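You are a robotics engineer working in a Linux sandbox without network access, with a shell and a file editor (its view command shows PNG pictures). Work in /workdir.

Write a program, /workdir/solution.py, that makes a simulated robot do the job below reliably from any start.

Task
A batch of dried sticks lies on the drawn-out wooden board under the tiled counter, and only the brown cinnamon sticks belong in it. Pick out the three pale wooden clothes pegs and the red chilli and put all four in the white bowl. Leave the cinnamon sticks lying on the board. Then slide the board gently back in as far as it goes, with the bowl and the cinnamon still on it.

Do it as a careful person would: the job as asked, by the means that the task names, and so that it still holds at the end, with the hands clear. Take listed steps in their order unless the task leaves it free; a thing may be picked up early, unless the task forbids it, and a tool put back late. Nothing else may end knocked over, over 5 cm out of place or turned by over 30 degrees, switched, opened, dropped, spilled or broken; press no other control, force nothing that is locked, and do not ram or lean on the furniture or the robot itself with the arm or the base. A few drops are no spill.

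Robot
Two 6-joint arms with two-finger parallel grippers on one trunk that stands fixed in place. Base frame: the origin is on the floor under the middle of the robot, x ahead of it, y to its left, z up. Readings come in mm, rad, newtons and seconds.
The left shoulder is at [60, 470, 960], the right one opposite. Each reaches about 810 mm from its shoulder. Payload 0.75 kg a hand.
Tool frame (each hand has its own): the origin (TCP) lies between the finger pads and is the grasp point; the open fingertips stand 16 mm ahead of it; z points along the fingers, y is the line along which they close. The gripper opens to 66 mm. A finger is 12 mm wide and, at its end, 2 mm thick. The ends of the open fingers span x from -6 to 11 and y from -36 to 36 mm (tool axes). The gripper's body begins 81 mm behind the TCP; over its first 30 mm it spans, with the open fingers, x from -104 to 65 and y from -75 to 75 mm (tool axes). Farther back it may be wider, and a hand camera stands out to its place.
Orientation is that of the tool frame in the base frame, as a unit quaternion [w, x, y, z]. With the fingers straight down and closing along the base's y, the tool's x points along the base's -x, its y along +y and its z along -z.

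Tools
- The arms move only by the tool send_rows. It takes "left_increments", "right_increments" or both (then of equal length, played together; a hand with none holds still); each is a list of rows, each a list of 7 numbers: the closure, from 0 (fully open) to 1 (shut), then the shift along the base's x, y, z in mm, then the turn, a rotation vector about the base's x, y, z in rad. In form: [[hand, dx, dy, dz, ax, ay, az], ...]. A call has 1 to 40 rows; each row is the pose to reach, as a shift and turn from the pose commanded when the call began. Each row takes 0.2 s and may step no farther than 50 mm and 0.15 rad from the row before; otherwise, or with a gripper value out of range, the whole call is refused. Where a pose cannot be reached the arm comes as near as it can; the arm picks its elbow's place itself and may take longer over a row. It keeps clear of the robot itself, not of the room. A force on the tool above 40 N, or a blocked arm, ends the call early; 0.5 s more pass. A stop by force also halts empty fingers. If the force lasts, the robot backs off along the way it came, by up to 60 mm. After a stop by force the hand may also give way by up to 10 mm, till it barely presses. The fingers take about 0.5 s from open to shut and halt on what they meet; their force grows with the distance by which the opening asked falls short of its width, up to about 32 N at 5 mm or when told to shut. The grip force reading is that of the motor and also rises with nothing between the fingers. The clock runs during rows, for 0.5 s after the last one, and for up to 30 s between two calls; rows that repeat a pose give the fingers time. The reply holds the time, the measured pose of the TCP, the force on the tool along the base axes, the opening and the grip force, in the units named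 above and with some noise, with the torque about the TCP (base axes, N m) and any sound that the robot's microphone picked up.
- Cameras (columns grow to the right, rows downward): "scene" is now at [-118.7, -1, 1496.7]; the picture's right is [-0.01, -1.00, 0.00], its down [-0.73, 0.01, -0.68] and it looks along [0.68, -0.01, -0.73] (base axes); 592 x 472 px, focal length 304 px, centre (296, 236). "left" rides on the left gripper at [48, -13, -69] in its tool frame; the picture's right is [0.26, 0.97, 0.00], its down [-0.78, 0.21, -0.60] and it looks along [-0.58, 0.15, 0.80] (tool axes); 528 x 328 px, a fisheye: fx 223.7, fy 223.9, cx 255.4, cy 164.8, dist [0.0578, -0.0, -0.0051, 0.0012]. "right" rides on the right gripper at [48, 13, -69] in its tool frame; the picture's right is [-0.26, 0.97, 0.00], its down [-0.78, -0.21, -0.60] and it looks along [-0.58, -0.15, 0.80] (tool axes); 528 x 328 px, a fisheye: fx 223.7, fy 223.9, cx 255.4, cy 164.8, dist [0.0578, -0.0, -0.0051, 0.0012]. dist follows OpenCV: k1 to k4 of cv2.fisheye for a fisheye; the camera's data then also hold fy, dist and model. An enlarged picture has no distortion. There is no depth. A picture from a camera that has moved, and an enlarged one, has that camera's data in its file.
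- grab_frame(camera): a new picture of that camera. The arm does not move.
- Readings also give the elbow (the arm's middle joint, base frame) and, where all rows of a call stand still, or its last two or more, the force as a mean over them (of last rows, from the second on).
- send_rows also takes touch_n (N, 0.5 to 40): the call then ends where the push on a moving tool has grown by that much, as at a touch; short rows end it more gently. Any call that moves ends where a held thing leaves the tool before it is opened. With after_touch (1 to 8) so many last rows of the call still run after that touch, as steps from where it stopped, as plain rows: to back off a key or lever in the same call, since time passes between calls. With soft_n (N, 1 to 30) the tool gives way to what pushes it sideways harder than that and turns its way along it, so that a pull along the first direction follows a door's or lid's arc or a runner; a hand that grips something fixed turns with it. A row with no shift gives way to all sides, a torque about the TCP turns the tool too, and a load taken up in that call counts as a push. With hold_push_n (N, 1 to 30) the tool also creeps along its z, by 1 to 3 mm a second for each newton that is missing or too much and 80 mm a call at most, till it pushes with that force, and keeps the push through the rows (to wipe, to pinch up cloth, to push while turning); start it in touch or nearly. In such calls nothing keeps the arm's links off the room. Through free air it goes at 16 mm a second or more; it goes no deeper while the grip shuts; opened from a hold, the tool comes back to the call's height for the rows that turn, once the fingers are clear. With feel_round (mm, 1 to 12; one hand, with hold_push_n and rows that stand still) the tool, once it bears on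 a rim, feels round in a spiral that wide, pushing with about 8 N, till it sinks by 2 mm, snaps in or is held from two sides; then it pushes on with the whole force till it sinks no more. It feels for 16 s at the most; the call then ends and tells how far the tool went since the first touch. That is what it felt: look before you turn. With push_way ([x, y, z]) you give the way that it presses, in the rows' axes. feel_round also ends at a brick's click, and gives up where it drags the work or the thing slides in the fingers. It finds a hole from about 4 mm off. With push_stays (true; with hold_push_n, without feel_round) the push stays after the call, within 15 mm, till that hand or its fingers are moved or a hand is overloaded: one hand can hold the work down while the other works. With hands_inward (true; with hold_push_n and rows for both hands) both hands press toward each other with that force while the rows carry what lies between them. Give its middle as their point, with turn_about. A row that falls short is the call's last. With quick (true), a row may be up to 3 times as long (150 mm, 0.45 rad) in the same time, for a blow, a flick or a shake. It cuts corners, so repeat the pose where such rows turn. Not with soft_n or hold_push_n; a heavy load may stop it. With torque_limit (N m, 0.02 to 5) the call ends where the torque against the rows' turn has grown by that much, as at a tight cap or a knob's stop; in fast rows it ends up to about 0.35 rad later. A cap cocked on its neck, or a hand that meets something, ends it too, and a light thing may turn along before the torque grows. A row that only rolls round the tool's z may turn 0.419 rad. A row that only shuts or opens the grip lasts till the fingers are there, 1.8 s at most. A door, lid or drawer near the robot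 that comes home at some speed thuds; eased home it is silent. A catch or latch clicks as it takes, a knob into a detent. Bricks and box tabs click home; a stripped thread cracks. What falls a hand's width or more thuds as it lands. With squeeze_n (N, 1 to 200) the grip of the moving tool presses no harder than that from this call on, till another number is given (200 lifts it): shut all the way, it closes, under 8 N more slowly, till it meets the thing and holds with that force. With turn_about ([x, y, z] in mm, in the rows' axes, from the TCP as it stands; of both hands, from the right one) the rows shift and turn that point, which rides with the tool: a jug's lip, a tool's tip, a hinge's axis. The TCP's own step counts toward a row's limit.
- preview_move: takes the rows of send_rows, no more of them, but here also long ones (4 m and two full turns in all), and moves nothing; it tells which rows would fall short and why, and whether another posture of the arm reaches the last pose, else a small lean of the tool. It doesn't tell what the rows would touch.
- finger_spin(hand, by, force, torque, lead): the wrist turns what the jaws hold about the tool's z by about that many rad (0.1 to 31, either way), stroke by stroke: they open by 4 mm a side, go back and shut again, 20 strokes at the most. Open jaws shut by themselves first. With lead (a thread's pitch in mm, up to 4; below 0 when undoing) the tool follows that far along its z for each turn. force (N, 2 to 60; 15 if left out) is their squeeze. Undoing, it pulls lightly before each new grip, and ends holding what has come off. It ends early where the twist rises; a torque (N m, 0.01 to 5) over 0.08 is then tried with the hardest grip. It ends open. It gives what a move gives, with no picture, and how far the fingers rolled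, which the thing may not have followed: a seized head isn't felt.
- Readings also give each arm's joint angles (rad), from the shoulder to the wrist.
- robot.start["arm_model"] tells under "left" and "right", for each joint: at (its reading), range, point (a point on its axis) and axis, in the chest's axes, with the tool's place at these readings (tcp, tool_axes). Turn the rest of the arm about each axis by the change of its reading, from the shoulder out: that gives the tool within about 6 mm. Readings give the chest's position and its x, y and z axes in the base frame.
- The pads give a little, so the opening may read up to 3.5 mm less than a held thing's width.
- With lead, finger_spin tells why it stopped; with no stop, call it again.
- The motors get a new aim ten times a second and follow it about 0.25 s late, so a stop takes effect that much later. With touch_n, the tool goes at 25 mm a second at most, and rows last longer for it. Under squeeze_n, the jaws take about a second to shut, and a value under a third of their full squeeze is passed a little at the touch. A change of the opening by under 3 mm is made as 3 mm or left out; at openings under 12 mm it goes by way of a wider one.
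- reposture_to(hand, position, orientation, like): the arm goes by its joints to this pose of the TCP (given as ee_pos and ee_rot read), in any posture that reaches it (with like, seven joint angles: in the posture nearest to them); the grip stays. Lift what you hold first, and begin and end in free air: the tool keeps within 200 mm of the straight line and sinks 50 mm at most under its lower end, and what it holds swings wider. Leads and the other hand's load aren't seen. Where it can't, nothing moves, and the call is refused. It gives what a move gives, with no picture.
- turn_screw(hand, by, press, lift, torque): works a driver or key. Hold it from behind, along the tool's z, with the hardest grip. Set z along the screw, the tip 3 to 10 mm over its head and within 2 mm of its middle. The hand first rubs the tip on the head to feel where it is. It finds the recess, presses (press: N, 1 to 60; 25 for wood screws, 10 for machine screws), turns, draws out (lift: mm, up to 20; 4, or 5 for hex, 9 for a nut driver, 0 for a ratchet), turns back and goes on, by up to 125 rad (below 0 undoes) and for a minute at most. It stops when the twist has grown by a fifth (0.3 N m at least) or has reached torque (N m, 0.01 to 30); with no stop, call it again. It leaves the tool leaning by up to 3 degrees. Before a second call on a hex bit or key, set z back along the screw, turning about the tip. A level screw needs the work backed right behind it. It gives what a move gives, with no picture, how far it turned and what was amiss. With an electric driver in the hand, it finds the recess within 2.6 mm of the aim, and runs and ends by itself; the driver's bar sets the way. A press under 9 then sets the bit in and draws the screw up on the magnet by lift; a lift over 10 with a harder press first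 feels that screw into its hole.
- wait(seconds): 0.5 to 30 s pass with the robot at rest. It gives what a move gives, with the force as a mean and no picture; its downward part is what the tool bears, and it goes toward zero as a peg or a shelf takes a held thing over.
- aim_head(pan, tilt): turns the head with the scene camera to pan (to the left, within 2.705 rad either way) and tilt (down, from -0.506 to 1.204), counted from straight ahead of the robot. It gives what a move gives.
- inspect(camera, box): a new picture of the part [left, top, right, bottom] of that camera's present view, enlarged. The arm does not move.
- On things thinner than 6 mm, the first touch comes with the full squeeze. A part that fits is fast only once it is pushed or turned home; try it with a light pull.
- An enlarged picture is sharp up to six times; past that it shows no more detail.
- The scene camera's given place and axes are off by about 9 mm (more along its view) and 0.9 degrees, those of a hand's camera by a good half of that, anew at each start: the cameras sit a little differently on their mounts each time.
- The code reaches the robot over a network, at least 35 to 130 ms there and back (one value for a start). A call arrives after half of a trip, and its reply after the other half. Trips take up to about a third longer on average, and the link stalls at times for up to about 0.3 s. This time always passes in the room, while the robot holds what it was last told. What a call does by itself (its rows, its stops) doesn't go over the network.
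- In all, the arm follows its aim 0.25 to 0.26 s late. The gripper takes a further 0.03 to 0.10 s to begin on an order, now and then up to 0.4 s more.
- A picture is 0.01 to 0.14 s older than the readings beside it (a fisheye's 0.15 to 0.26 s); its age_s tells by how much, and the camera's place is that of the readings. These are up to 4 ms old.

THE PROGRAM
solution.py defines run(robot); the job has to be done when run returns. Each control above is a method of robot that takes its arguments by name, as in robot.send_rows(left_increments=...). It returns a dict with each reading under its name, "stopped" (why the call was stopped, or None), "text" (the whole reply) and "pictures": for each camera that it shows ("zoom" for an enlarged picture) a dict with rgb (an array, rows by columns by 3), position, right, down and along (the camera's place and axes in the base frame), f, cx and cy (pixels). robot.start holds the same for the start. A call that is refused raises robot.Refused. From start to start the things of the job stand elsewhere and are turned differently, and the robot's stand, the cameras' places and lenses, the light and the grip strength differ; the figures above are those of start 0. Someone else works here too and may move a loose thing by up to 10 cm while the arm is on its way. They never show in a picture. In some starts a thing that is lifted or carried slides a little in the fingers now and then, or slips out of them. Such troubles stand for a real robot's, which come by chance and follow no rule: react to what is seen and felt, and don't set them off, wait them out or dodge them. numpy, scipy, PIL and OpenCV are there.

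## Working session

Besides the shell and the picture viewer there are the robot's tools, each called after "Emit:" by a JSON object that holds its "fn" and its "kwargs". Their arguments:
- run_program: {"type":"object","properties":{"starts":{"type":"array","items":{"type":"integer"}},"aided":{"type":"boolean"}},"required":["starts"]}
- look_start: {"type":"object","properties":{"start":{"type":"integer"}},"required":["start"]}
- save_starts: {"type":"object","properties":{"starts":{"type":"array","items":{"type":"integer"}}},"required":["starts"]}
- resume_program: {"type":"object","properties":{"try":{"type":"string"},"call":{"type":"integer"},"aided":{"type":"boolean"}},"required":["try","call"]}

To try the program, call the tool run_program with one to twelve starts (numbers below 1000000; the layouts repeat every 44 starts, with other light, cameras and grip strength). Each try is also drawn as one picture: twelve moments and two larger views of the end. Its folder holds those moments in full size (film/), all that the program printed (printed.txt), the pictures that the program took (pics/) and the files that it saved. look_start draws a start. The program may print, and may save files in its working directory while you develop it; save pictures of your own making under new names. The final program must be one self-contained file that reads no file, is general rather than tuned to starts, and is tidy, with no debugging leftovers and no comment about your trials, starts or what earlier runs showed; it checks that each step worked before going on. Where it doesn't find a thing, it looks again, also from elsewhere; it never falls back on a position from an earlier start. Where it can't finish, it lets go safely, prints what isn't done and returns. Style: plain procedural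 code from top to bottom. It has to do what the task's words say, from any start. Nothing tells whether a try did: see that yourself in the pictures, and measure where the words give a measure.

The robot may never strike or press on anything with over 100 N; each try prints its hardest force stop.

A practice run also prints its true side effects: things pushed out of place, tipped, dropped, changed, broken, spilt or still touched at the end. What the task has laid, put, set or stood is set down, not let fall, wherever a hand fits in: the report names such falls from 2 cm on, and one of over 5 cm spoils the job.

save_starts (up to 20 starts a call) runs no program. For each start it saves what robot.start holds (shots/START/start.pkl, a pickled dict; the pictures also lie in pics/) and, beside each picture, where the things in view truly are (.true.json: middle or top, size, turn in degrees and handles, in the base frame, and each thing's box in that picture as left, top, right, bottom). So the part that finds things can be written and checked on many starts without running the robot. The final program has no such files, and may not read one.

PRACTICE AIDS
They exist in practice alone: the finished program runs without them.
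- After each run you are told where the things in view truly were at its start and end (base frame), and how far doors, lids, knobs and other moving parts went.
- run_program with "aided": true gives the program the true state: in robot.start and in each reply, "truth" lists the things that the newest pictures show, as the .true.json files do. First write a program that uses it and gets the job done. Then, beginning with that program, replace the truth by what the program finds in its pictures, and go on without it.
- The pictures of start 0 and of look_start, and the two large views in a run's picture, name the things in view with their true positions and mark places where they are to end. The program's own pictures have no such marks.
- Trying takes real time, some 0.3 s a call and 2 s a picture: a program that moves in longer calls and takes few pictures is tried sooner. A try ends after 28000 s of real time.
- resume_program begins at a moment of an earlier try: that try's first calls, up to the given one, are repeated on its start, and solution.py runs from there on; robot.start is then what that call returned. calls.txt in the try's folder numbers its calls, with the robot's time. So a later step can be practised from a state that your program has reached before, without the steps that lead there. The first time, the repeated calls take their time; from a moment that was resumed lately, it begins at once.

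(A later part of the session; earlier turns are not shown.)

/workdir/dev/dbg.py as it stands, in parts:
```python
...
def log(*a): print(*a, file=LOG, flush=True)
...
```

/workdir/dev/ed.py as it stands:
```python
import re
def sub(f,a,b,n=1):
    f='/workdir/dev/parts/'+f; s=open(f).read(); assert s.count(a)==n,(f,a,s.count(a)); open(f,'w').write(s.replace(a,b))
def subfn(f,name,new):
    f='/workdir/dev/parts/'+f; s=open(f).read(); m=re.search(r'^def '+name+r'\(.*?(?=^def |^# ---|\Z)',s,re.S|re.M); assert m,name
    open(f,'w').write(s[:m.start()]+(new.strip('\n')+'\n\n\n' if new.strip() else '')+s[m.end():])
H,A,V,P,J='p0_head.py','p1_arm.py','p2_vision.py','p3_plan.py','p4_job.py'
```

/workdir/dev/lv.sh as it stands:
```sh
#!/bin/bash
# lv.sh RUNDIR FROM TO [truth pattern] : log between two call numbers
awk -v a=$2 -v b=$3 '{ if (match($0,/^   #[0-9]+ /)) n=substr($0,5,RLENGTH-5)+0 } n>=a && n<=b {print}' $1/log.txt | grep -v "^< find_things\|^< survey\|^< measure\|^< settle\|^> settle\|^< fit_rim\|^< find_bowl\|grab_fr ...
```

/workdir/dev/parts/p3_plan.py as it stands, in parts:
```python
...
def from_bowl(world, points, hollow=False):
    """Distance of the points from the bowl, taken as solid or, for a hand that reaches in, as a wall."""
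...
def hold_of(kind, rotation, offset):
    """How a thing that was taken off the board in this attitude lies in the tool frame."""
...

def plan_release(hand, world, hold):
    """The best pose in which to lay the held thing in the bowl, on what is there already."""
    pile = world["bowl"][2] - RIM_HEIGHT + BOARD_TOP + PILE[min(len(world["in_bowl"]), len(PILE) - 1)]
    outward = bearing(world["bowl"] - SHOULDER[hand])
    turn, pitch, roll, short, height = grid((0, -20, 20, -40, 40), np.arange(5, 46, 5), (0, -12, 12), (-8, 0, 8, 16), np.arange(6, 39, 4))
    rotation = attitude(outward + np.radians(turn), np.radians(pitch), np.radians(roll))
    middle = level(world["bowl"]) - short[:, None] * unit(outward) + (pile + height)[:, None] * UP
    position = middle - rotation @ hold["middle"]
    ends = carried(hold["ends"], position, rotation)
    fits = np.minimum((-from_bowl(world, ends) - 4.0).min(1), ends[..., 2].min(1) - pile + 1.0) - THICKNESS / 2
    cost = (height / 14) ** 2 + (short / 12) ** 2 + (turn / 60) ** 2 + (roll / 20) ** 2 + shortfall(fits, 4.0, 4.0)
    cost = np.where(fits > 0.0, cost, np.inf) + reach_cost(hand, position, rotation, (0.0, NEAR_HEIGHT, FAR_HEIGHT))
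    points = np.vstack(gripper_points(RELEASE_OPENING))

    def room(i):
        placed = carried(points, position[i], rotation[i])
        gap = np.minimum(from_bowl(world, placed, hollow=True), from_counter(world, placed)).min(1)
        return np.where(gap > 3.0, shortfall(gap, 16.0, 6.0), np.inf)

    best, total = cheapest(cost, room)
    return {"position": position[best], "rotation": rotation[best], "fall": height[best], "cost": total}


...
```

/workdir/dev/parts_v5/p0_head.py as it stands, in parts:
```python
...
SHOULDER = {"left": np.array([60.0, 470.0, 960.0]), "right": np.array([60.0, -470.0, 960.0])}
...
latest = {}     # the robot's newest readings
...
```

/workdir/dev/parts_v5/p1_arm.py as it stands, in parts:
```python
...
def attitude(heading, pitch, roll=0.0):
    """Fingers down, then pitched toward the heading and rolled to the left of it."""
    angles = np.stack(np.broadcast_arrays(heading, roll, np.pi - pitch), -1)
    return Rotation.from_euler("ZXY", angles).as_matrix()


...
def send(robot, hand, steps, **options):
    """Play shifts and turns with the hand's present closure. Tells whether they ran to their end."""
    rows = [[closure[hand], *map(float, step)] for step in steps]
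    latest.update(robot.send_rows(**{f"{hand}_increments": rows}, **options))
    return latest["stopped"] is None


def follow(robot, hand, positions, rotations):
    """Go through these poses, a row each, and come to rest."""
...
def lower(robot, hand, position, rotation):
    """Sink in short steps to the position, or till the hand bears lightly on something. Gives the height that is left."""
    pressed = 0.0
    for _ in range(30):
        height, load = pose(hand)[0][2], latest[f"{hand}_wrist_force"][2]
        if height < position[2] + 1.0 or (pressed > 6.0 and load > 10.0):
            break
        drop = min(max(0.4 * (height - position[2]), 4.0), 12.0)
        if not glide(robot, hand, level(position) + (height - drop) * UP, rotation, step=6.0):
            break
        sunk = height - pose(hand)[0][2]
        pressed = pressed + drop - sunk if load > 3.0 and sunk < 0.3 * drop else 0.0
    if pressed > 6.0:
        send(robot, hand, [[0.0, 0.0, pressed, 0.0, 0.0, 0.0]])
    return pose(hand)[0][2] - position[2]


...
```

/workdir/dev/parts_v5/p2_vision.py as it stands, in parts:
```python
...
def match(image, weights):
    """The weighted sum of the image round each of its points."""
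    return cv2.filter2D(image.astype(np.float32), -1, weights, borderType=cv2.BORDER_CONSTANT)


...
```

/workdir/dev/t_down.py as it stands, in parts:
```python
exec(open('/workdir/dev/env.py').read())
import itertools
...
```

```bash
cd /workdir; W=200 dev/lv.sh runs/027_start93 100 137
```

```text
 #100 t160 l n3 d[ -0.5 -1. -10. ] a[-0.1 0. 0.2] -> [555.8 -34.3 861. ] F[-12. 10.6 3.3] op47.9 g0.0 
 #101 t161 l n3 d[ 0.3 0.6 -7.2] a[-0.1 -0.2 0.1] -> [556.7 -35.3 857. ] F[ 7. -6. 5.3] op47.9 g0.2 
 #102 t162 l n2 d[-0.6 1.6 -5.6] a[0.4 0.3 0.1] -> [555.6 -34. 849.6] F[ 0.6 -0.7 3.6] op47.9 g0.1 
 #103 t163 l n2 d[ 0.5 0.3 -4. ] a[ 0.2 0.2 -0.3] -> [552.7 -32.6 840.5] F[-24.5 21.3 3. ] op47.9 g0.1 
< lower -2.51
 #104 t164 l n1 d[ 0. 0. 12.] a[0. 0. 0.] -> [552.5 -32.9 844.4] F[-19.8 17.7 0.4] op47.9 g0.0 
 #105 t166 l n4 d[ -8.4 -12.9 -1.4] a[-1.2 -1.1 0.2] -> [549.5 -43.9 847.1] F[ 14.5 -11.9 2. ] op48.3 g1.2 
 #106 t167 l n5 d[-17.4 -13.9 -4.1] a[ 0.3 0.5 -0.4] -> [532.2 -56.1 839.1] F[ 16.6 -12.7 1. ] op48.3 g0.4 
 #107 t169 l n4 d[-12.1 -13.8 3.9] a[ 0. 0. -0.] -> [521. -67.6 843.1] F[-13.5 18.2 0.7] op48.3 g0.4 
 #108 t170 l n3 d[8.5 8.5 6. ] a[-0.2 -0.2 -0.2] -> [522.4 -65.3 844.9] F[-16.5 15.2 -1.9] op47.9 g0.1 
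< hook_bowl True
 #109 t172 l n8 d[-11.9 13.7 90.8] a[0. 0. 0.] -> [511.9 -52. 919.1] F[ 4.5 -4.8 -7. ] op47.9 g0.0 
 #110 t176 l n18 d[-261.9 492. 190.9] a[16.1 42.4 76.7] -> [ 256. 437. 1150.2] F[10.3 -3.3 9.7] op47.9 g0.0 
 #111 t178 l n3 d[ -6. 3. -40.2] a[-1.9 2.9 1.4] -> [ 248.4 442.3 1108.8] F[ 8.9 -3.1 10.1] op47.9 g0.1 
 TRUTH chilli[589, -35, 810]-132.0 bowl[591, -35, 830]44.0 peg[520, 151, 805]-24.0 peg[591, -32, 833]46.0T1 peg[591, -36, 822]49.0 board[729, 145, 786]199.2
< draw_bowl True
< choose [12.02, {kind=peg at=[518.6 155.9 806. ] yaw=-0.40 fit=0.93 tried=[]}, {hand=left position=[513.6 158.1 816.7] rotation=(-23, 20, 0) opening=46.00 offset=0.00 cost=0.00}, True]
> close_in [{kind=peg at=[518.6 155.9 806. ] yaw=-0.40 fit=0.93 tried=[]}, {hand=left position=[513.6 158.1 816.7] rotation=(-23, 20, 0) opening=46.00 offset=0.00 cost=0.00}]
 #114 t184 l n16 d[ 236. -271.9 -187.1] a[ -4.1 -20.3 -23.4] -> [480.3 172.5 916.7] F[-13.8 11.9 -0.6] op45.1 g0.0 
 TRUTH chilli[589, -35, 810]-132.0 bowl[591, -35, 830]44.0 peg[520, 151, 805]-24.0 peg[591, -32, 833]46.0T1 peg[591, -36, 822]49.0 board[729, 145, 786]199.2 stick[727, -117, 804]-45.0 stick[691, -153,
< find_again {kind=peg at=[512.4 147.3 806. ] yaw=-0.38 fit=0.92}
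 #116 t186 l n5 d[ 12.8 -17.5 -40. ] a[-0.2 -0.6 1.2] -> [491.7 154.3 876. ] F[-11.7 10.1 1.2] op45.1 g0.0 
< find_again {kind=peg at=[511.6 150.2 806. ] yaw=-0.38 fit=0.92}
 #118 t188 l n4 d[ 10.7 -0.5 -29.3] a[-0.2 0.3 0.3] -> [502. 153.8 845.8] F[-15.3 11.1 1.9] op45.1 g0.1 
< find_again {kind=peg at=[512.8 151.2 806. ] yaw=-0.38 fit=0.92}
< close_in {hand=left position=[507. 153.5 816.7] rotation=(-22, 20, 0) opening=46.00 offset=0.00 cost=0.00}
> pick [{kind=peg at=[512.1 151.5 806. ] yaw=-0.38 fit=0.93 tried=[]}, {hand=left position=[507. 153.5 816.7] rotation=(-22, 20, 0) opening=46.00 offset=0.00 cost=0.00}]
> lower [left, [507. 153.5 802.7], (-22, 20, 0)]
 #120 t190 l n4 d[ 5. -0.3 -12. ] a[-0.1 -0.2 0. ] -> [506.7 151.9 834.1] F[-14.2 10.7 3. ] op45.1 g0.1 
 #121 t192 l n4 d[ 0.3 1.6 -12. ] a[0.2 0. 0.1] -> [510.4 150.8 828. ] F[ 3.1 -4.5 5.6] op45.1 g0.0 
 #122 t193 l n3 d[ -3.4 2.7 -10.1] a[0.6 0.8 0.3] -> [508.8 153.9 818.6] F[-8. 6.5 4.4] op45.1 g0.3 
 #123 t194 l n3 d[-1.8 -0.4 -6.3] a[ 0.1 0.1 -0.6] -> [509.9 152.6 818.4] F[ 5.6 -4.8 14.5] op44.4 g0.1 
 #124 t195 l n1 d[0. 0. 6.1] a[0. 0. 0.] -> [509.9 152.8 818.5] F[ 9.3 -6.2 5.2] op44.8 g0.1 
< lower 15.75
 #125 t197 l n7 d[0. 0. 0.] a[0. 0. 0.] -> [508.5 153.3 817.9] F[ 5.5 -6.3 7.4] op11.2 g21.2 
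< shut 11.20
< plan_lift [0. 0. 0.]
 #126 t200 l n11 d[ 0. 0. 124.] a[0. 0. 0.] -> [503.8 157.5 914.5] F[-1.3 0.7 -9.3] op10.8 g20.6 
< pick {kind=peg middle=[-1.5 -0. 12. ] axis=[-0.9 -0. 0.4] ends=[[ 35. -0. -1.7]
 [-38. -0. 25.8]]}
> put_in_bowl [left, {kind=peg middle=[-1.5 -0. 12. ] axis=[-0.9 -0. 0.4] ends=[[ 35. -0. -1.7]
 [-38. -0. 25.8]]}]
< put_in_bowl False
> lay_on_board [left, {kind=peg middle=[-1.5 -0. 12. ] axis=[-0.9 -0. 0.4] ends=[[ 35. -0. -1.7]
 [-38. -0. 25.8]]}, {hand=left position=[507. 153.5 816.7] rotation=(-22, 20, 0) opening=46.00 offset=0.00 cost=0.00}]
< plan_relay {position=[450.4 88.2 816.8] rotation=(-127, 20, 0) cost=0.09}
 #127 t205 l n20 d[-34.5 -43.9 7.3] a[ -3.6 0.1 -104.9] -> [470.3 111.6 943. ] F[-26.2 17. -5.4] op10.8 g21.0 
 #128 t207 l n8 d[-17.3 -19.9 -96.2] a[ 1.2 -3.3 -0.3] -> [456.2 93.4 850.2] F[ 6.9 -3.9 6.1] op10.8 g21.1 
> lower [left, [450.4 88.2 808.8], (-127, 20, 0)]
 #129 t208 l n4 d[ -5.8 -5.2 -12. ] a[0.4 0.4 0.2] -> [450.3 87.2 839.9] F[ 7.1 -3.3 6. ] op10.8 g20.4 
 #130 t210 l n4 d[ 0.1 1. -12. ] a[0.2 0.2 0.2] -> [449.2 88.1 827.9] F[ 0.9 -0.4 7.2] op10.8 g20.6 
 #131 t211 l n3 d[ 1.2 0.1 -7.6] a[0.1 0.2 0.3] -> [448.7 88.4 823.8] F[-13.7 11.3 10.4] op10.8 g20.9 
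 #132 t212 l n3 d[ 1.7 -0.2 -6. ] a[-0.2 -0.4 -0.4] -> [449.7 87.4 823.7] F[-18.6 15.5 15.2] op10.8 g21.3 
 #133 t213 l n3 d[ 0.7 0.8 -6. ] a[ 0.2 -0.1 0.1] -> [451.5 86. 823.2] F[-11.7 9.2 18.5] op11.2 g21.4 
 #134 t214 l n1 d[ 0. 0. 11.4] a[0. 0. 0.] -> [451.5 86. 823.3] F[-17. 11.8 5.7] op11.2 g20.8 
< lower 14.50
 #135 t215 l n3 d[0. 0. 0.] a[0. 0. 0.] -> [452.2 86.1 823.1] F[-3.8 2.6 7.3] op23.4 g0.2 
 #136 t218 l n9 d[-16.6 16.2 115.9] a[0. 0. 0.] -> [432.2 106. 911.3] F[-3.8 2.2 -8.3] op24.1 g0.1 
< lay_on_board None
 #137 t223 l n22 d[-169.1 325. 198.4] a[ 23.5 7.7 119.3] -> [ 272.8 425.2 1133. ] F[10.9 -4.1 8.4] op24.1 g0.1 
```

```bash
cd /workdir; W=190 dev/lv.sh runs/027_start89 44 87 | grep -v "^> lower\|^< lower"
```

```text
 #44 t68 r n4 d[ 23.3 4.1 -30.2] a[ 0. 0.3 -0.3] -> [ 687.3 -179.8 848.7] F[-28.7 -14.2 0.6] op45.5 g0.1 
 TRUTH chilli[607, -48, 810]36.0 bowl[607, -53, 830]54.0 peg[501, 117, 805]-38.0 peg[593, 91, 805]49.0 peg[727, -147, 805]-42.0 board[763, 179, 786]200.0 stick[742, -134, 804]-45.0 stick[777
< find_again {kind=peg at=[ 718.2 -149.8 806. ] yaw=-0.70 fit=0.73}
 #46 t70 r n3 d[18.2 18.7 -0.2] a[ 0.2 -5.6 3.4] -> [ 706. -165.4 847.3] F[-28.3 -15.7 3. ] op45.5 g0.1 
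< find_again {kind=peg at=[ 721.4 -148.9 806. ] yaw=-0.70 fit=0.69}
 #48 t71 r n3 d[1.3 3.3 3.6] a[ 6.9 -0.6 0.8] -> [ 704.4 -159.6 829.7] F[25.3 12.9 -4.1] op45.5 g0.1 
 #49 t72 r n3 d[ 2.9 -2.5 21.2] a[ 1. -1. -0.3] -> [ 707. -161.2 843.2] F[24.5 11.6 -6.6] op45.5 g0.1 
 #50 t73 r n2 d[ 0.3 -0.9 7.7] a[ 0.1 -0.3 -0.1] -> [ 707.9 -162.2 851.8] F[33.4 17.5 -5.2] op45.5 g0.0 
< find_again {kind=peg at=[ 717.1 -148.8 806. ] yaw=-0.70 fit=0.70}
< close_in {hand=right position=[ 715.6 -160. 820.9] rotation=(5, 40, 15) opening=46.00 offset=10.80 cost=12.76}
> pick [{kind=peg at=[ 717.3 -149. 806. ] yaw=-0.70 fit=0.60 tried=[]}, {hand=right position=[ 715.6 -160. 820.9] rotation=(5, 40, 15) opening=46.00 offset=10.80 cost=12.76}]
 #52 t75 r n4 d[ 7.7 2.2 -12. ] a[-0.1 -0. -0.3] -> [ 718. -159.8 867.9] F[-31.4 -15.9 0.6] op45.5 g0.0 
 #53 t76 r n4 d[ -2.4 -0.2 -12. ] a[-0.8 1.6 0.2] -> [ 716.9 -160.6 856.7] F[-25.5 -12.9 2.1] op45.5 g0.1 
 #54 t78 r n4 d[ -1.3 0.6 -12. ] a[-0.2 0.4 0.2] -> [ 716.2 -160.2 847.5] F[-17.8 -8.3 3.2] op45.5 g0.1 
 #55 t79 r n4 d[ -0.6 0.2 -12. ] a[-0. 0.2 -0.2] -> [ 715.7 -160.1 837.8] F[3.1 1.2 4.7] op45.5 g0.2 
 #56 t80 r n4 d[ -0.1 0.1 -12. ] a[-0. -0.1 -0.2] -> [ 715.7 -161.2 825.2] F[7.1 3.4 4.7] op45.5 g0.1 
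 #57 t82 r n3 d[-0.1 1.2 -7.3] a[-0.1 0.1 0.4] -> [ 715.6 -160.7 819.3] F[-25.7 -14.3 7.2] op45.5 g0.0 
 #58 t83 r n2 d[ 0. 0.7 -5. ] a[0.1 0. 0.1] -> [ 716.2 -159.8 819.3] F[-20.8 -10.2 9.3] op45.5 g0.1 
 #59 t84 r n2 d[-0.6 -0.2 -5. ] a[ 0.3 0.6 -0.3] -> [ 717.7 -158.1 819.2] F[-28.9 -14.5 10.2] op45.5 g0.1 
 #60 t84 r n1 d[0. 0. 9.8] a[0. 0. 0.] -> [ 717.4 -158.5 819. ] F[2. 0. 2.3] op44.9 g0.1 
 #61 t87 r n7 d[0. 0. 0.] a[0. 0. 0.] -> [ 713.6 -153.9 820.5] F[11.4 7.3 7.1] op0.0 g5.2 
< shut 0.00
 #62 t89 r n3 d[0. 0. 0.] a[0. 0. 0.] -> [ 713.4 -154.2 819.8] F[-7.6 -4.3 -0.3] op45.8 g0.0 
< pick None
 #63 t92 r n9 d[-20.9 -10.1 116. ] a[0. 0. 0.] -> [ 692.8 -166.7 901.4] F[26.2 13.4 -4. ] op45.8 g0.0 
 #64 t93 r n4 d[-6.3 -3. 34.9] a[0. 0. 0.] -> [ 686.1 -170.1 931.9] F[ 2.1 0.7 -7.9] op45.8 g0.1 
 #65 t97 r n16 d[-436.1 -269.9 178.1] a[-15.2 35.9 0.5] -> [ 258.6 -439.2 1149.8] F[10.6 2.6 7.9] op45.8 g0.0 
 #66 t98 r n3 d[ -8.6 -0.8 -39.8] a[-1.4 3. 0.5] -> [ 247.6 -440.8 1112. ] F[ 9.9 -0.3 10.1] op45.8 g0.0 
 TRUTH chilli[607, -48, 810]36.0 bowl[607, -53, 830]54.0 peg[501, 117, 805]-38.0 peg[593, 91, 805]49.0 peg[729, -145, 805]-42.0 board[763, 179, 786]199.9
< choose [19.77, {kind=peg at=[586. 86.4 806. ] yaw=0.88 fit=0.90 tried=[]}, {hand=right position=[561. 64.1 813.8] rotation=(27, 52, 0) opening=34.00 offset=-21.60 cost=9.19}, True]
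> close_in [{kind=peg at=[586. 86.4 806. ] yaw=0.88 fit=0.90 tried=[]}, {hand=right position=[561. 64.1 813.8] rotation=(27, 52, 0) opening=34.00 offset=-21.60 cost=9.19}]
 #68 t105 r n22 d[ 213.7 455.2 -193.2] a[ 12. -51.7 24.4] -> [458. 7.8 911.4] F[ -9.5 -14.4 2.4] op34.3 g0.0 
 #69 t105 r n1 d[0. 0. 0.] a[0. 0. 0.] -> [458.2 9.2 911.3] F[ -7.9 -11.8 3.8] op34.3 g0.0 
 TRUTH chilli[607, -48, 810]36.0 bowl[607, -53, 830]54.0 peg[501, 117, 805]-38.0 peg[593, 91, 805]49.0 peg[729, -145, 805]-42.0 board[763, 179, 786]199.9 stick[742, -134, 804]-45.0 stick[777
< find_again {kind=peg at=[597.9 84.5 806. ] yaw=0.87 fit=0.88}
 #71 t108 r n6 d[ 59.1 21.6 -37.5] a[ 0.5 0.5 -0.1] -> [513.7 32.9 873.1] F[-12.8 -15.6 3.7] op34.3 g0.1 
< find_again {kind=peg at=[592.9 86.2 806. ] yaw=0.88 fit=0.87}
 #73 t110 r n5 d[ 33.4 16. -29.3] a[ 0.2 -0. -0. ] -> [547.5 51.5 843.7] F[-15.9 -21.8 3.7] op34.3 g0.0 
< find_again {kind=peg at=[591.6 88.4 806. ] yaw=0.86 fit=0.67}
< close_in {hand=right position=[558.4 57.9 813.8] rotation=(25, 52, 0) opening=34.00 offset=-32.40 cost=11.44}
> pick [{kind=peg at=[591.1 87.8 806. ] yaw=0.86 fit=0.90 tried=[]}, {hand=right position=[558.4 57.9 813.8] rotation=(25, 52, 0) opening=34.00 offset=-32.40 cost=11.44}]
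 #75 t111 r n4 d[ 10.9 6.4 -12. ] a[-0.1 0. -1.4] -> [557.8 56.8 830.6] F[-17.2 -24.8 5.6] op34.3 g0.1 
 #76 t113 r n4 d[ 0.6 1.1 -12. ] a[-0.1 0.1 -0. ] -> [558.6 56.1 817.7] F[-12.8 -16.8 7.5] op34.3 g0.1 
 #77 t114 r n3 d[-0.2 1.8 -7.2] a[ 0.3 -0.1 0.3] -> [560.5 58.5 816. ] F[-14.7 -20.4 9.9] op34.3 g0.1 
 #78 t115 r n3 d[-2.1 -0.6 -6.5] a[-0.1 0.3 0.3] -> [560.8 60.5 816.1] F[2.1 4.8 8.2] op34.5 g0.4 
 #79 t116 r n3 d[-2.4 -2.6 -6.5] a[-0.7 0.5 -0.4] -> [561.1 60.3 816.1] F[9.5 9.6 4.8] op34.0 g0.0 
 #80 t117 r n3 d[-2.7 -2.4 -6.5] a[-0.4 1.1 -0.7] -> [560.1 59.7 816.2] F[10.9 11.2 7.4] op34.0 g0.0 
 #81 t118 r n3 d[-1.7 -1.8 -6.6] a[-0.6 0.6 -0.3] -> [559.4 58.8 816.4] F[15.6 18.4 7.4] op33.8 g0.1 
 #82 t120 r n3 d[-1. -0.9 -6.6] a[-0.3 0.5 -0.1] -> [559.2 58.9 816.3] F[-4. -9.2 14.4] op34.0 g0.1 
 #83 t120 r n1 d[ 0. 0. 38.5] a[0. 0. 0.] -> [552.9 52.3 816.2] F[16.8 20.3 -2.5] op34.0 g0.1 
 #84 t124 r n7 d[0. 0. 0.] a[0. 0. 0.] -> [554.4 46.8 815.7] F[5.8 7.4 1.9] op0.0 g14.7 
< shut 0.00
 #85 t125 r n3 d[0. 0. 0.] a[0. 0. 0.] -> [550.7 50.4 816.1] F[-10.3 -14. 2.6] op33.8 g0.1 
< pick None
 #86 t128 r n10 d[-16.3 -17.2 118.5] a[0. 0. 0.] -> [536.9 34.2 910. ] F[19.2 24.1 -4.2] op34.0 g0.0 
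 #87 t132 r n18 d[-286.9 -474.2 200. ] a[ -8.7 46.4 -22.9] -> [ 254.2 -437.2 1142. ] F[8. 2.9 6.5] op34.0 g0.0 
 TRUTH chilli[607, -48, 810]36.0 bowl[607, -53, 830]54.0 peg[501, 117, 805]-38.0 peg[593, 91, 805]49.0 peg[729, -145, 805]-42.0 board[763, 179, 786]200.0
```

```bash
cd /workdir; W=190 dev/lv.sh runs/027_start89 196 256 | grep -v "^> lower\|^< lower"
```

```text
 #196 t293 r n3 d[0. 0. 0.] a[0. 0. 0.] -> [568.5 -76.9 848.9] F[-1.1 -1.8 -0.1] op24.4 g0.1 
 #197 t295 r n8 d[-14.1 -10.9 89. ] a[0. 0. 0.] -> [553.5 -89.8 908.3] F[ 7.5 6.2 -6.4] op24.4 g0.1 
 #198 t296 r n4 d[-4.7 -3.6 29.9] a[0. 0. 0.] -> [548.9 -93.2 935.4] F[ 0.1 1.2 -8.2] op24.4 g0.1 
< put_in_bowl True
 #199 t300 r n15 d[-298.9 -346.8 174.6] a[ -8.7 26.3 -37.1] -> [ 257.5 -437.8 1143.7] F[9.8 3. 8. ] op24.4 g0.0 
 TRUTH chilli[582, -64, 810]41.0 bowl[582, -69, 830]59.0 peg[583, -63, 833]-152.0T1 peg[581, -66, 822]48.0 peg[729, -145, 805]-42.0 board[763, 179, 786]200.0
< choose [39.40, {kind=peg at=[ 743.3 -164.3 806. ] yaw=-0.70 fit=0.74 tried=[]}, {hand=right position=[ 747. -179.7 819.3] rotation=(-5, 52, 15) opening=46.00 offset=21.60 cost=29.25}, True
> close_in [{kind=peg at=[ 743.3 -164.3 806. ] yaw=-0.70 fit=0.74 tried=[]}, {hand=right position=[ 747. -179.7 819.3] rotation=(-5, 52, 15) opening=46.00 offset=21.60 cost=29.25}]
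 #201 t306 r n20 d[ 372.6 245.5 -219.4] a[ 12. -49.6 -11.7] -> [ 624.3 -197.8 918.8] F[-13.1 -9.1 3.2] op46.5 g0.0 
 TRUTH chilli[582, -64, 810]41.0 bowl[582, -69, 830]59.0 peg[583, -63, 833]-152.0T1 peg[581, -66, 822]48.0 peg[729, -145, 805]-42.0 board[763, 179, 786]200.0 stick[742, -134, 804]-45.0 stick
< find_again {kind=peg at=[ 730.6 -151.1 806. ] yaw=-0.69 fit=0.74}
 #203 t308 r n6 d[ 53.8 24.7 -39.5] a[ 0.3 -0.6 1.7] -> [ 676. -170.4 877.2] F[-18.1 -9.7 4.2] op46.5 g0.1 
< find_again {kind=peg at=[ 730.4 -151.1 806. ] yaw=-0.70 fit=0.77}
 #205 t311 r n5 d[ 42.1 2.1 -27.9] a[-0. -0.1 -0.8] -> [ 719.1 -167.4 847.7] F[-22.4 -13.5 5.8] op46.5 g0.0 
< find_again {kind=peg at=[ 736.6 -157.8 806. ] yaw=-0.72 fit=0.64}
< close_in {hand=right position=[ 733.2 -167.2 819.3] rotation=(-6, 52, 15) opening=46.00 offset=21.60 cost=26.36}
> pick [{kind=peg at=[ 729.8 -151.8 806. ] yaw=-0.72 fit=0.74 tried=[]}, {hand=right position=[ 733.2 -167.2 819.3] rotation=(-6, 52, 15) opening=46.00 offset=21.60 cost=26.36}]
 #207 t313 r n5 d[ 14.1 0.2 -12. ] a[-0.2 0.3 -1.8] -> [ 731.9 -166.6 836. ] F[-7. -3.1 4.5] op46.5 g0.0 
 #208 t314 r n4 d[ 1.3 -0.6 -12. ] a[ 0.3 -0.2 0.5] -> [ 734. -166.8 827. ] F[-5.7 -3.1 5.7] op46.5 g0.0 
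 #209 t315 r n3 d[-0.8 -0.4 -8.7] a[-0.3 0.1 0. ] -> [ 733.9 -167.6 821.7] F[-11.1 -6.2 8.9] op46.2 g0.0 
 #210 t316 r n3 d[-0.7 0.4 -6.6] a[-0.3 0.4 -0. ] -> [ 734.3 -167.7 821.6] F[-14.5 -8.8 10.7] op46.2 g0.0 
 #211 t317 r n1 d[0. 0. 6.5] a[0. 0. 0.] -> [ 734.3 -167.7 821.4] F[-14.6 -9.1 7.5] op46.2 g0.1 
 #212 t320 r n7 d[0. 0. 0.] a[0. 0. 0.] -> [ 734.7 -166.9 823.4] F[-7.4 -4.8 0.1] op0.0 g0.7 stopped in row 2 (right hand): the held thing left the tool; the commanded pose is now the measur
< shut 0.00
 #213 t321 r n3 d[0. 0. 0.] a[0. 0. 0.] -> [ 734.3 -166.8 823.1] F[ 2.7 2.3 -1.1] op45.8 g0.1 
< pick None
 #214 t324 r n9 d[-20.1 -9. 110.3] a[0. 0. 0.] -> [ 717.6 -175.8 915.7] F[24.4 14.2 -5.5] op45.8 g0.1 
 #215 t328 r n17 d[-467.6 -264.2 194.3] a[-10.7 51.8 12.5] -> [ 255.9 -436.4 1145.8] F[9.4 3.5 8.1] op45.8 g0.1 
 TRUTH chilli[582, -64, 810]41.0 bowl[582, -69, 830]59.0 peg[583, -63, 833]-152.0T1 peg[581, -66, 822]48.0 peg[728, -147, 805]-30.0 board[763, 179, 786]200.0
< choose [38.41, {kind=peg at=[ 742.3 -160.7 806. ] yaw=-0.49 fit=0.74 tried=[{hand=right position=[ 747. -179.7 819.3] rotation=(-5, 52, 15) opening=46.00 offset=21.60 cost=29.25}]}, {hand=
> close_in [{kind=peg at=[ 742.3 -160.7 806. ] yaw=-0.49 fit=0.74 tried=[{hand=right position=[ 747. -179.7 819.3] rotation=(-5, 52, 15) opening=46.00 offset=21.60 cost=29.25}]}, {hand=right
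 #217 t334 r n20 d[ 366.4 254.5 -221.5] a[ 10.5 -50. -10.7] -> [ 614.6 -187.7 919.6] F[-13.2 -9.6 3.8] op45.8 g0.1 
 TRUTH chilli[582, -64, 810]41.0 bowl[582, -69, 830]59.0 peg[583, -63, 833]-152.0T1 peg[581, -66, 822]48.0 peg[728, -147, 805]-30.0 board[763, 179, 786]200.0 stick[743, -132, 804]-42.0 stick
< find_again {kind=peg at=[ 728.3 -151.6 806. ] yaw=-0.50 fit=0.88}
 #219 t336 r n6 d[ 54.1 22.7 -40.3] a[ 0.8 -0.9 0. ] -> [ 666.1 -160.9 877.9] F[-15.9 -10.4 4.3] op45.8 g0.1 
< find_again {kind=peg at=[ 730.2 -149.7 806. ] yaw=-0.52 fit=0.86}
 #221 t338 r n5 d[ 50.4 -2.4 -27.6] a[-0.3 7. 11.2] -> [ 717.8 -163.4 848.2] F[-29.6 -14.2 2. ] op45.8 g0.1 
< find_again {kind=peg at=[ 715.5 -144.3 806. ] yaw=-0.50 fit=0.64}
 #223 t340 r n2 d[ 7.3 -7.4 2.1] a[-0.5 -0.2 1.1] -> [ 725.1 -170.2 850.4] F[-29.5 -12.9 1.5] op45.8 g0.0 
< find_again {kind=peg at=[ 712. -144.9 806. ] yaw=-0.51 fit=0.52}
< close_in {hand=right position=[ 735.9 -168.4 820.3] rotation=(6, 45, 15) opening=46.00 offset=21.60 cost=24.35}
> pick [{kind=peg at=[ 728. -153.8 806. ] yaw=-0.51 fit=0.74 tried=[{hand=right position=[ 747. -179.7 819.3] rotation=(-5, 52, 15) opening=46.00 offset=21.60 cost=29.25}]}, {hand=right posi
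 #225 t341 r n4 d[ 10.8 1.8 -12. ] a[ 0.1 -0.1 -0.3] -> [ 736.1 -168.7 838.2] F[-33.1 -14.7 3.1] op45.8 g0.1 
 #226 t343 r n4 d[ -0.2 0.3 -12. ] a[ 0. -0.1 -0.1] -> [ 735.8 -169.6 824.3] F[-28.3 -13.9 5.2] op45.8 g0.0 
 #227 t344 r n3 d[ 0.1 1.2 -7.2] a[ 0.2 -0.6 0.1] -> [ 738.1 -169.3 823.3] F[3.4 0.6 4.9] op45.8 g0.0 
 #228 t345 r n3 d[-2.2 0.9 -6.8] a[-0.2 1. 0.3] -> [ 736.9 -168.2 818.6] F[-7.1 -3.5 5.9] op45.8 g0.0 
 #229 t346 r n2 d[-1. -0.2 -4.9] a[-0.2 0.6 -0.2] -> [ 737.1 -168.2 818.6] F[-27.8 -13.9 7.1] op45.5 g0.0 
 #230 t347 r n2 d[-1.2 -0.2 -4.9] a[ 0.1 0.4 -0.3] -> [ 737.5 -168.2 818.6] F[-28.6 -14.5 10.3] op45.5 g0.1 
 #231 t348 r n1 d[0. 0. 9.8] a[0. 0. 0.] -> [ 737.2 -168.5 818.5] F[6.5 1.2 4. ] op45.3 g0.0 
 #232 t350 r n7 d[0. 0. 0.] a[0. 0. 0.] -> [ 734.9 -167.1 817.7] F[ 8.7 4.5 -0.6] op0.0 g4.3 stopped in row 2 (right hand): the held thing left the tool; the commanded pose is now the measur
< shut 0.00
 #233 t352 r n3 d[0. 0. 0.] a[0. 0. 0.] -> [ 734.8 -166.5 819.1] F[9.3 4.5 0.3] op46.5 g0.1 
< pick None
 #234 t354 r n9 d[-21.1 -9.5 115.9] a[0. 0. 0.] -> [ 717.6 -174.8 917.4] F[28.3 13.2 -2.9] op46.5 g0.1 
 #235 t358 r n17 d[-467.6 -265.2 192.6] a[-16.2 42.7 0.9] -> [ 256. -437. 1147.3] F[9.5 4.4 7.8] op46.5 g0.1 
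 TRUTH chilli[582, -64, 810]41.0 bowl[582, -69, 830]59.0 peg[583, -63, 833]-152.0T1 peg[581, -66, 822]48.0 peg[727, -140, 805]-12.0 board[763, 179, 786]199.9
< choose [30.93, {kind=peg at=[ 728.3 -147.6 806. ] yaw=-0.18 fit=0.73 tried=[]}, {hand=right position=[ 708.5 -151.1 819.3] rotation=(14, 40, 15) opening=34.00 offset=-10.80 cost=20.78}, Tr
> close_in [{kind=peg at=[ 728.3 -147.6 806. ] yaw=-0.18 fit=0.73 tried=[]}, {hand=right position=[ 708.5 -151.1 819.3] rotation=(14, 40, 15) opening=34.00 offset=-10.80 cost=20.78}]
 #237 t364 r n19 d[ 384.5 245.4 -223. ] a[ 17.5 -35.6 7.9] -> [ 631.6 -197.9 920. ] F[-16.9 -7.4 0.8] op34.5 g0.1 
 TRUTH chilli[582, -64, 810]41.0 bowl[582, -69, 830]59.0 peg[583, -63, 833]-152.0T1 peg[581, -66, 822]48.0 peg[727, -140, 805]-12.0 board[763, 179, 786]199.9 stick[746, -123, 804]-29.0 stick
< find_again {kind=peg at=[ 708.3 -142.6 806. ] yaw=-0.21 fit=0.81}
 #239 t366 r n6 d[ 34.1 31.4 -40.7] a[ 0.4 -0.7 -1.5] -> [ 665.2 -165.6 876.7] F[-20.8 -11.1 1.8] op34.5 g0.1 
< find_again {kind=peg at=[ 711.3 -140.6 806. ] yaw=-0.19 fit=0.74}
 #241 t368 r n4 d[ 27.4 14.1 -27.4] a[-0.1 -0. 0.9] -> [ 692.7 -148.7 848.7] F[-28. -13.1 1.7] op34.5 g0.0 
< find_again {kind=peg at=[ 716.2 -140.1 806. ] yaw=-0.24 fit=0.76}
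< close_in {hand=right position=[ 702.2 -144. 819.3] rotation=(10, 40, 15) opening=34.00 offset=0.00 cost=22.35}
> pick [{kind=peg at=[ 711.7 -139. 806. ] yaw=-0.24 fit=0.73 tried=[]}, {hand=right position=[ 702.2 -144. 819.3] rotation=(10, 40, 15) opening=34.00 offset=0.00 cost=22.35}]
 #243 t370 r n4 d[ 9.5 4.7 -12. ] a[-0.2 0.2 -2.7] -> [ 703.4 -147.5 835.9] F[-30.1 -15.3 2.2] op34.5 g0.0 
 #244 t371 r n4 d[ -1.2 3.5 -12. ] a[ 0.3 -0. -0.1] -> [ 702.5 -144.1 823.5] F[-27.7 -14.9 3.8] op34.5 g0.1 
 #245 t372 r n3 d[-0.3 0.1 -7.3] a[-0. -0.2 0. ] -> [ 703.4 -142.6 820.8] F[-2.1 -1.8 5.7] op34.5 g0.2 
 #246 t373 r n3 d[-1.2 -1.4 -6.2] a[-0.3 0.3 0. ] -> [ 703.4 -142.8 817.4] F[-4.9 -2. 5.2] op34.3 g0.0 
 #247 t374 r n2 d[-1.2 -1.2 -4.8] a[-0.1 0.7 -0. ] -> [ 702.9 -142.9 817.5] F[-25.7 -13.5 6.8] op34.3 g0.0 
 #248 t375 r n2 d[-0.7 -1.1 -4.9] a[ 0.2 0.3 -0.2] -> [ 702.9 -143. 817.4] F[8.3 3.6 9.5] op34.3 g0.0 
 #249 t376 r n2 d[-0.7 -1. -4.8] a[-0.1 0.4 -0. ] -> [ 703.8 -142.6 817.2] F[16.8 8.6 11.8] op34.0 g0.0 
 #250 t377 r n1 d[ 0. 0. 14.3] a[0. 0. 0.] -> [ 701.8 -143.5 817.2] F[26.3 13.2 1.9] op33.8 g0.0 
 #251 t380 r n7 d[0. 0. 0.] a[0. 0. 0.] -> [ 699.9 -145.5 815.5] F[11.7 6.5 4.8] op11.0 g18.4 
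< shut 11.00
< plan_lift [-36.8 30.9 0. ]
 #252 t382 r n11 d[-36.8 30.9 124. ] a[0. 0. 0.] -> [ 662.8 -116.6 906.2] F[17.1 9. -5.2] op11.0 g18.2 
< pick {kind=peg middle=[-1.8 0.7 13.9] axis=[-0.8 0. 0.7] ends=[[ 27.8 0.7 -11.5]
 [-31.4 0.7 39.3]]}
> put_in_bowl [right, {kind=peg middle=[-1.8 0.7 13.9] axis=[-0.8 0. 0.7] ends=[[ 27.8 0.7 -11.5]
 [-31.4 0.7 39.3]]}]
 #253 t384 r n4 d[-5.2 -3.1 30.3] a[0. 0. 0.] -> [ 658.3 -119.3 933.4] F[-0.6 -0.7 -8.8] op11.0 g17.9 
 #254 t386 r n7 d[-146.2 14.7 30.7] a[-15.3 -0.2 30.4] -> [ 515.8 -104.8 981. ] F[17.2 13.2 0.2] op11.0 g18.0 
 TRUTH chilli[582, -64, 810]41.0 bowl[582, -69, 830]59.0 peg[583, -63, 833]-152.0T1 peg[581, -66, 822]48.0 peg[534, -86, 968]39.0T6 board[763, 179, 786]199.9 stick[746, -108, 804]-14.0 stick
< sight_bowl [572.8 -72.3 856.1]
 #256 t388 r n6 d[ 31.6 11.9 -66.8] a[-1.8 -0.2 -1.5] -> [540.2 -92.5 930.3] F[-17.2 -12.8 -0.1] op11.0 g18.5 
```

```bash
cd /workdir; cat > dev/t_lower.py <<'EOF'
import re,glob,sys,numpy as np
rows=[];fin=[]
for run in sorted(glob.glob('runs/02[0-9]_*')):
    try: L=open(run+'/log.txt').read().split('\n')
    except: continue
    ctx=None;cur=None;lastz=None;lastF=None
    for l in L:
        if l.startswith('> ') and not l.startswith(('> lower','> settle')): ctx=l.split()[1]
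        m=re.match(r'\s+#(\d+) t\d+ (\w) n\d+ d\[(.*?)\] a\[.*?\] -> \[(.*?)\] F\[(.*?)\]',l)
        if l.startswith('> lower'): cur=[]
        elif l.startswith('< lower'):
            p=0;seq=[]
            for n,d,z0,z1,f0,f1 in cur:
                if d>0: continue
                drop=-d;sunk=z0-z1
                p=p+drop-sunk if f0>3 and sunk<0.3*drop else 0
                seq.append((n,p,z1,f1))
            for i,(n,p,z,f) in enumerate(seq[:-1]):
                if p>6: rows.append((p,z-seq[-1][2],f,run[5:],n,ctx))
            if seq: fin.append((seq[-1][1],run[5:],seq[-1][0],ctx))
            cur=None
        elif m:
            z=float(m[4].split()[2]);f=float(m[5].split()[2]);d=float(m[3].split()[2])
            if cur is not None: cur.append((int(m[1]),d,lastz,z,lastF,f))
            lastz,lastF=z,f
print(len(fin),'lowers; pressed at end percentiles',np.percentile([f[0] for f in fin],[50,75,90,95,99,100]).round(1))
print(sorted(fin)[-12:])
for lo,hi in ((6,9),(9,12),(12,15),(15,18),(18,24),(24,99)):
    r=[x for x in rows if lo<x[0]<=hi]
    print(lo,hi,len(r),'went on >2mm:',[(round(x[1],1),x[2],x[3],x[4],x[5]) for x in r if x[1]>2][:8])
EOF
python3 dev/t_lower.py
```

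```text
619 lowers; pressed at end percentiles [ 0.   8.5 12.9 17.4 26.6 38.5]
[(24.800000000000047, '021_start67', 129, 'pick'), (24.90000000000009, '021_start83', 79, 'pick'), (25.299999999999955, '026_start78', 115, 'pick'), (25.700000000000067, '024_start91', 19, 'pick'), (25.799999999999955, '026_start69', 18, 'pick'), (26.799999999999976, '023_start58', 119, 'pick'), (27.600000000000023, '021_start88', 132, 'pick'), (28.59999999999995, '027_start93', 73, 'pick'), (28.899999999999956, '021_start83', 138, 'pick'), (29.0, '021_start53', 154, 'pick'), (33.2, '024_start60', 93, 'pick'), (38.49999999999991, '027_start89', 82, 'pick')]
6 9 59 went on >2mm: [(2.8, 5.0, '021_start73', 107, 'pick'), (6.8, 5.7, '023_start50', 84, 'put_in_bowl'), (4.8, 5.3, '024_start60', 74, 'put_in_bowl'), (4.4, 5.5, '024_start98', 78, 'put_in_bowl'), (2.9, 7.8, '026_start69', 125, 'put_in_bowl'), (4.9, 8.9, '026_start70', 15, 'pick'), (2.8, 5.5, '026_start80', 134, 'pick'), (4.7, 4.9, '027_start89', 227, 'pick')]
9 12 29 went on >2mm: [(28.2, 10.0, '023_start45', 162, 'pick'), (2.4, 7.2, '026_start69', 126, 'put_in_bowl')]
12 15 19 went on >2mm: [(2.1, 8.3, '026_start69', 127, 'put_in_bowl')]
15 18 10 went on >2mm: []
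18 24 12 went on >2mm: []
24 99 3 went on >2mm: []
```

```bash
cd /workdir/dev; python3 - <<'EOF'
from ed import *
sub(A,'''or (pressed > 6.0 and load > 10.0):''','''or pressed > (6.0 if load > 10.0 else 14.0):''')
sub(A,'''    latest.update(robot.send_rows(**{f"{hand}_increments": rows}, **options))
''','''    try:
        latest.update(robot.send_rows(**{f"{hand}_increments": rows}, **options))
    except robot.Refused:
        return False
''')
EOF
grep -n "< survey\|< find_bowl" ../runs/027_start93/log.txt | sed -n 1,30p | cut -c1-260 | tail -14
cat > t_rel.py <<'EOF'
exec(open('/workdir/dev/env.py').read())
src=open('/workdir/dev/parts/p3_plan.py').read()
import re
f=re.search(r'^def plan_release\(.*?(?=^def )',src,re.S|re.M)[0]
exec(f.replace('def plan_release','def plan_release2').replace('-from_bowl(world, ends)','-from_bowl(world, np.minimum(ends, [np.inf, np.inf, world["bowl"][2]]))'))
for n in range(4):
  for bx,by in ((591,-35),(620,40),(560,-20),(660,120)):
    w=dict(front=np.array([470.,-115,800])*0+np.array([729-290*.7071,145-290*.7071,800]),heading=np.pi/4,counter=460,bowl=np.array([bx,by,861.]),in_bowl=['peg']*n)
    out=[]
    for hand in SHOULDER:
      for pitch in (0.2,0.35,0.6,0.9):
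        h=hold_of('peg',attitude(0,pitch),0.0)
        a,b=plan_release(hand,w,h),plan_release2(hand,w,h)
        out.append(f"{a['cost']:.0f}/{a['fall']:.0f} {b['cost']:.0f}/{b['fall']:.0f}")
    print(n,bx,by,' | '.join(out))
EOF
python3 t_rel.py
```

```text
294:< find_bowl [[593.9 -29.3 861. ], 0.80]
296:< survey {front=[ 454.  -123.9  800. ] heading=0.79 counter=469.76 slid=1.00 in_bowl=[chilli, peg, peg] offset=[-6.4 -3.1  0. ] bowl=[587.5 -32.3 861. ] bowl_place=[196.1 -39.1] things=[{kind=peg at=[518.7 155.9 806. ] yaw=-0.40 fit=0.92 tried=[]}, {kind=c
301:< find_bowl [[593.9 -29.3 861. ], 0.80]
303:< survey {front=[ 454.  -123.9  800. ] heading=0.79 counter=469.76 slid=1.00 in_bowl=[chilli, peg, peg] offset=[-6.4 -3.1  0. ] bowl=[587.5 -32.3 861. ] bowl_place=[196.1 -39.1] things=[{kind=peg at=[518.6 155.9 806. ] yaw=-0.40 fit=0.93 tried=[]}, {kind=c
363:< find_bowl [[593.9 -29.2 861. ], 0.80]
365:< survey {front=[ 453.5 -124.3  800. ] heading=0.79 counter=469.76 slid=1.00 in_bowl=[chilli, peg, peg] offset=[-6.9 -3.4  0. ] bowl=[587.  -32.6 861. ] bowl_place=[196.1 -39.1] things=[{kind=peg at=[435.6  82.4 806. ] yaw=0.95 fit=0.90 tried=[]}, {kind=ci
406:< find_bowl [[592.6 -38.5 861. ], 0.47]
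418:< find_bowl [[589.1 -39.  861. ], 0.38]
444:< find_bowl [[594.  -29.1 861. ], 0.78]
446:< survey {front=[ 454.7 -123.6  800. ] heading=0.79 counter=468.76 slid=2.00 in_bowl=[chilli, peg, peg, peg] offset=[-6.4 -3.5  0. ] bowl=[587.6 -32.5 861. ] bowl_place=[196.1 -39.1] things=[{kind=cinnamon at=[ 687.6 -149.7  806. ] yaw=-0.77 fit=0.77 tried
450:< find_bowl [[594.  -29.1 861. ], 0.78]
452:< survey {front=[ 454.7 -123.6  800. ] heading=0.79 counter=468.76 slid=2.00 in_bowl=[chilli, peg, peg, peg] offset=[-6.4 -3.5  0. ] bowl=[587.6 -32.6 861. ] bowl_place=[196.1 -39.1] things=[{kind=cinnamon at=[ 687.5 -149.6  806. ] yaw=-0.77 fit=0.76 tried
459:< find_bowl [[594.  -29.1 861. ], 0.78]
461:< survey {front=[ 454.7 -123.6  800. ] heading=0.79 counter=468.76 slid=2.00 in_bowl=[chilli, peg, peg, peg] offset=[-6.4 -3.5  0. ] bowl=[587.6 -32.6 861. ] bowl_place=[196.1 -39.1] things=[{kind=cinnamon at=[ 687.5 -149.7  806. ] yaw=-0.77 fit=0.77 tried
0 591 -35 inf/30 12/34 | 14/38 12/38 | 12/38 12/38 | 11/38 11/38 | 5/22 5/22 | 4/18 4/18 | 5/22 5/22 | 6/30 6/30
0 620 40 8/26 8/26 | 8/22 8/22 | 7/22 7/22 | 8/30 8/30 | inf/30 inf/30 | inf/26 inf/26 | inf/22 inf/22 | inf/14 inf/14
0 560 -20 6/26 6/26 | 6/22 6/22 | 6/22 6/22 | 7/30 7/30 | 4/22 4/22 | 4/18 4/18 | 4/18 4/18 | 4/26 4/26
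0 660 120 6/26 6/26 | 6/22 6/22 | 6/22 6/22 | 6/30 6/30 | inf/6 inf/6 | inf/6 inf/6 | inf/6 inf/6 | inf/6 inf/6
1 591 -35 inf/6 8/30 | 10/26 8/34 | 8/26 8/34 | 7/34 7/34 | 3/22 3/22 | 3/22 3/22 | 3/14 3/14 | 3/22 3/22
1 620 40 6/22 5/26 | 5/26 5/26 | 4/26 4/26 | 4/26 4/26 | inf/6 14/38 | inf/22 13/38 | inf/14 13/38 | 12/34 12/34
1 560 -20 5/22 4/26 | 4/18 4/18 | 4/18 4/18 | 4/22 4/22 | 2/18 2/18 | 2/14 2/14 | 2/14 2/14 | 3/22 3/22
1 660 120 4/22 4/22 | 3/18 3/18 | 3/18 3/18 | 3/22 3/22 | inf/6 inf/6 | inf/6 inf/6 | inf/6 inf/6 | inf/6 inf/6
2 591 -35 inf/6 5/30 | 10/18 5/26 | 5/22 5/26 | 4/26 4/26 | 3/18 3/18 | 1/14 1/14 | 1/14 1/14 | 2/18 2/18
2 620 40 6/18 3/22 | 3/18 3/18 | 2/18 2/18 | 2/18 2/18 | inf/6 10/30 | inf/6 10/30 | 11/22 9/30 | 9/26 9/30
2 560 -20 4/18 3/22 | 2/18 2/18 | 2/18 2/18 | 2/18 2/18 | 2/18 2/18 | 1/10 1/10 | 1/14 1/14 | 2/18 2/18
2 660 120 3/18 3/22 | 2/18 2/18 | 2/14 2/14 | 2/18 2/18 | inf/6 inf/6 | inf/6 inf/6 | inf/6 inf/6 | inf/6 inf/6
3 591 -35 inf/6 5/30 | inf/6 4/26 | 4/18 4/22 | 3/22 3/22 | 3/18 3/18 | 1/14 1/14 | 1/10 1/10 | 2/18 2/18
3 620 40 9/18 3/22 | 4/14 2/18 | 2/14 2/14 | 2/18 2/18 | inf/6 9/30 | inf/6 8/30 | 10/18 8/26 | 8/22 7/26
3 560 -20 7/18 3/22 | 3/14 2/18 | 1/14 1/14 | 2/18 2/18 | 2/18 2/18 | 1/14 1/14 | 1/10 1/10 | 2/18 2/18
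3 660 120 5/18 3/22 | 2/14 2/18 | 1/10 1/10 | 2/18 2/18 | inf/6 inf/6 | inf/6 inf/6 | inf/6 inf/6 | inf/6 inf/6
```

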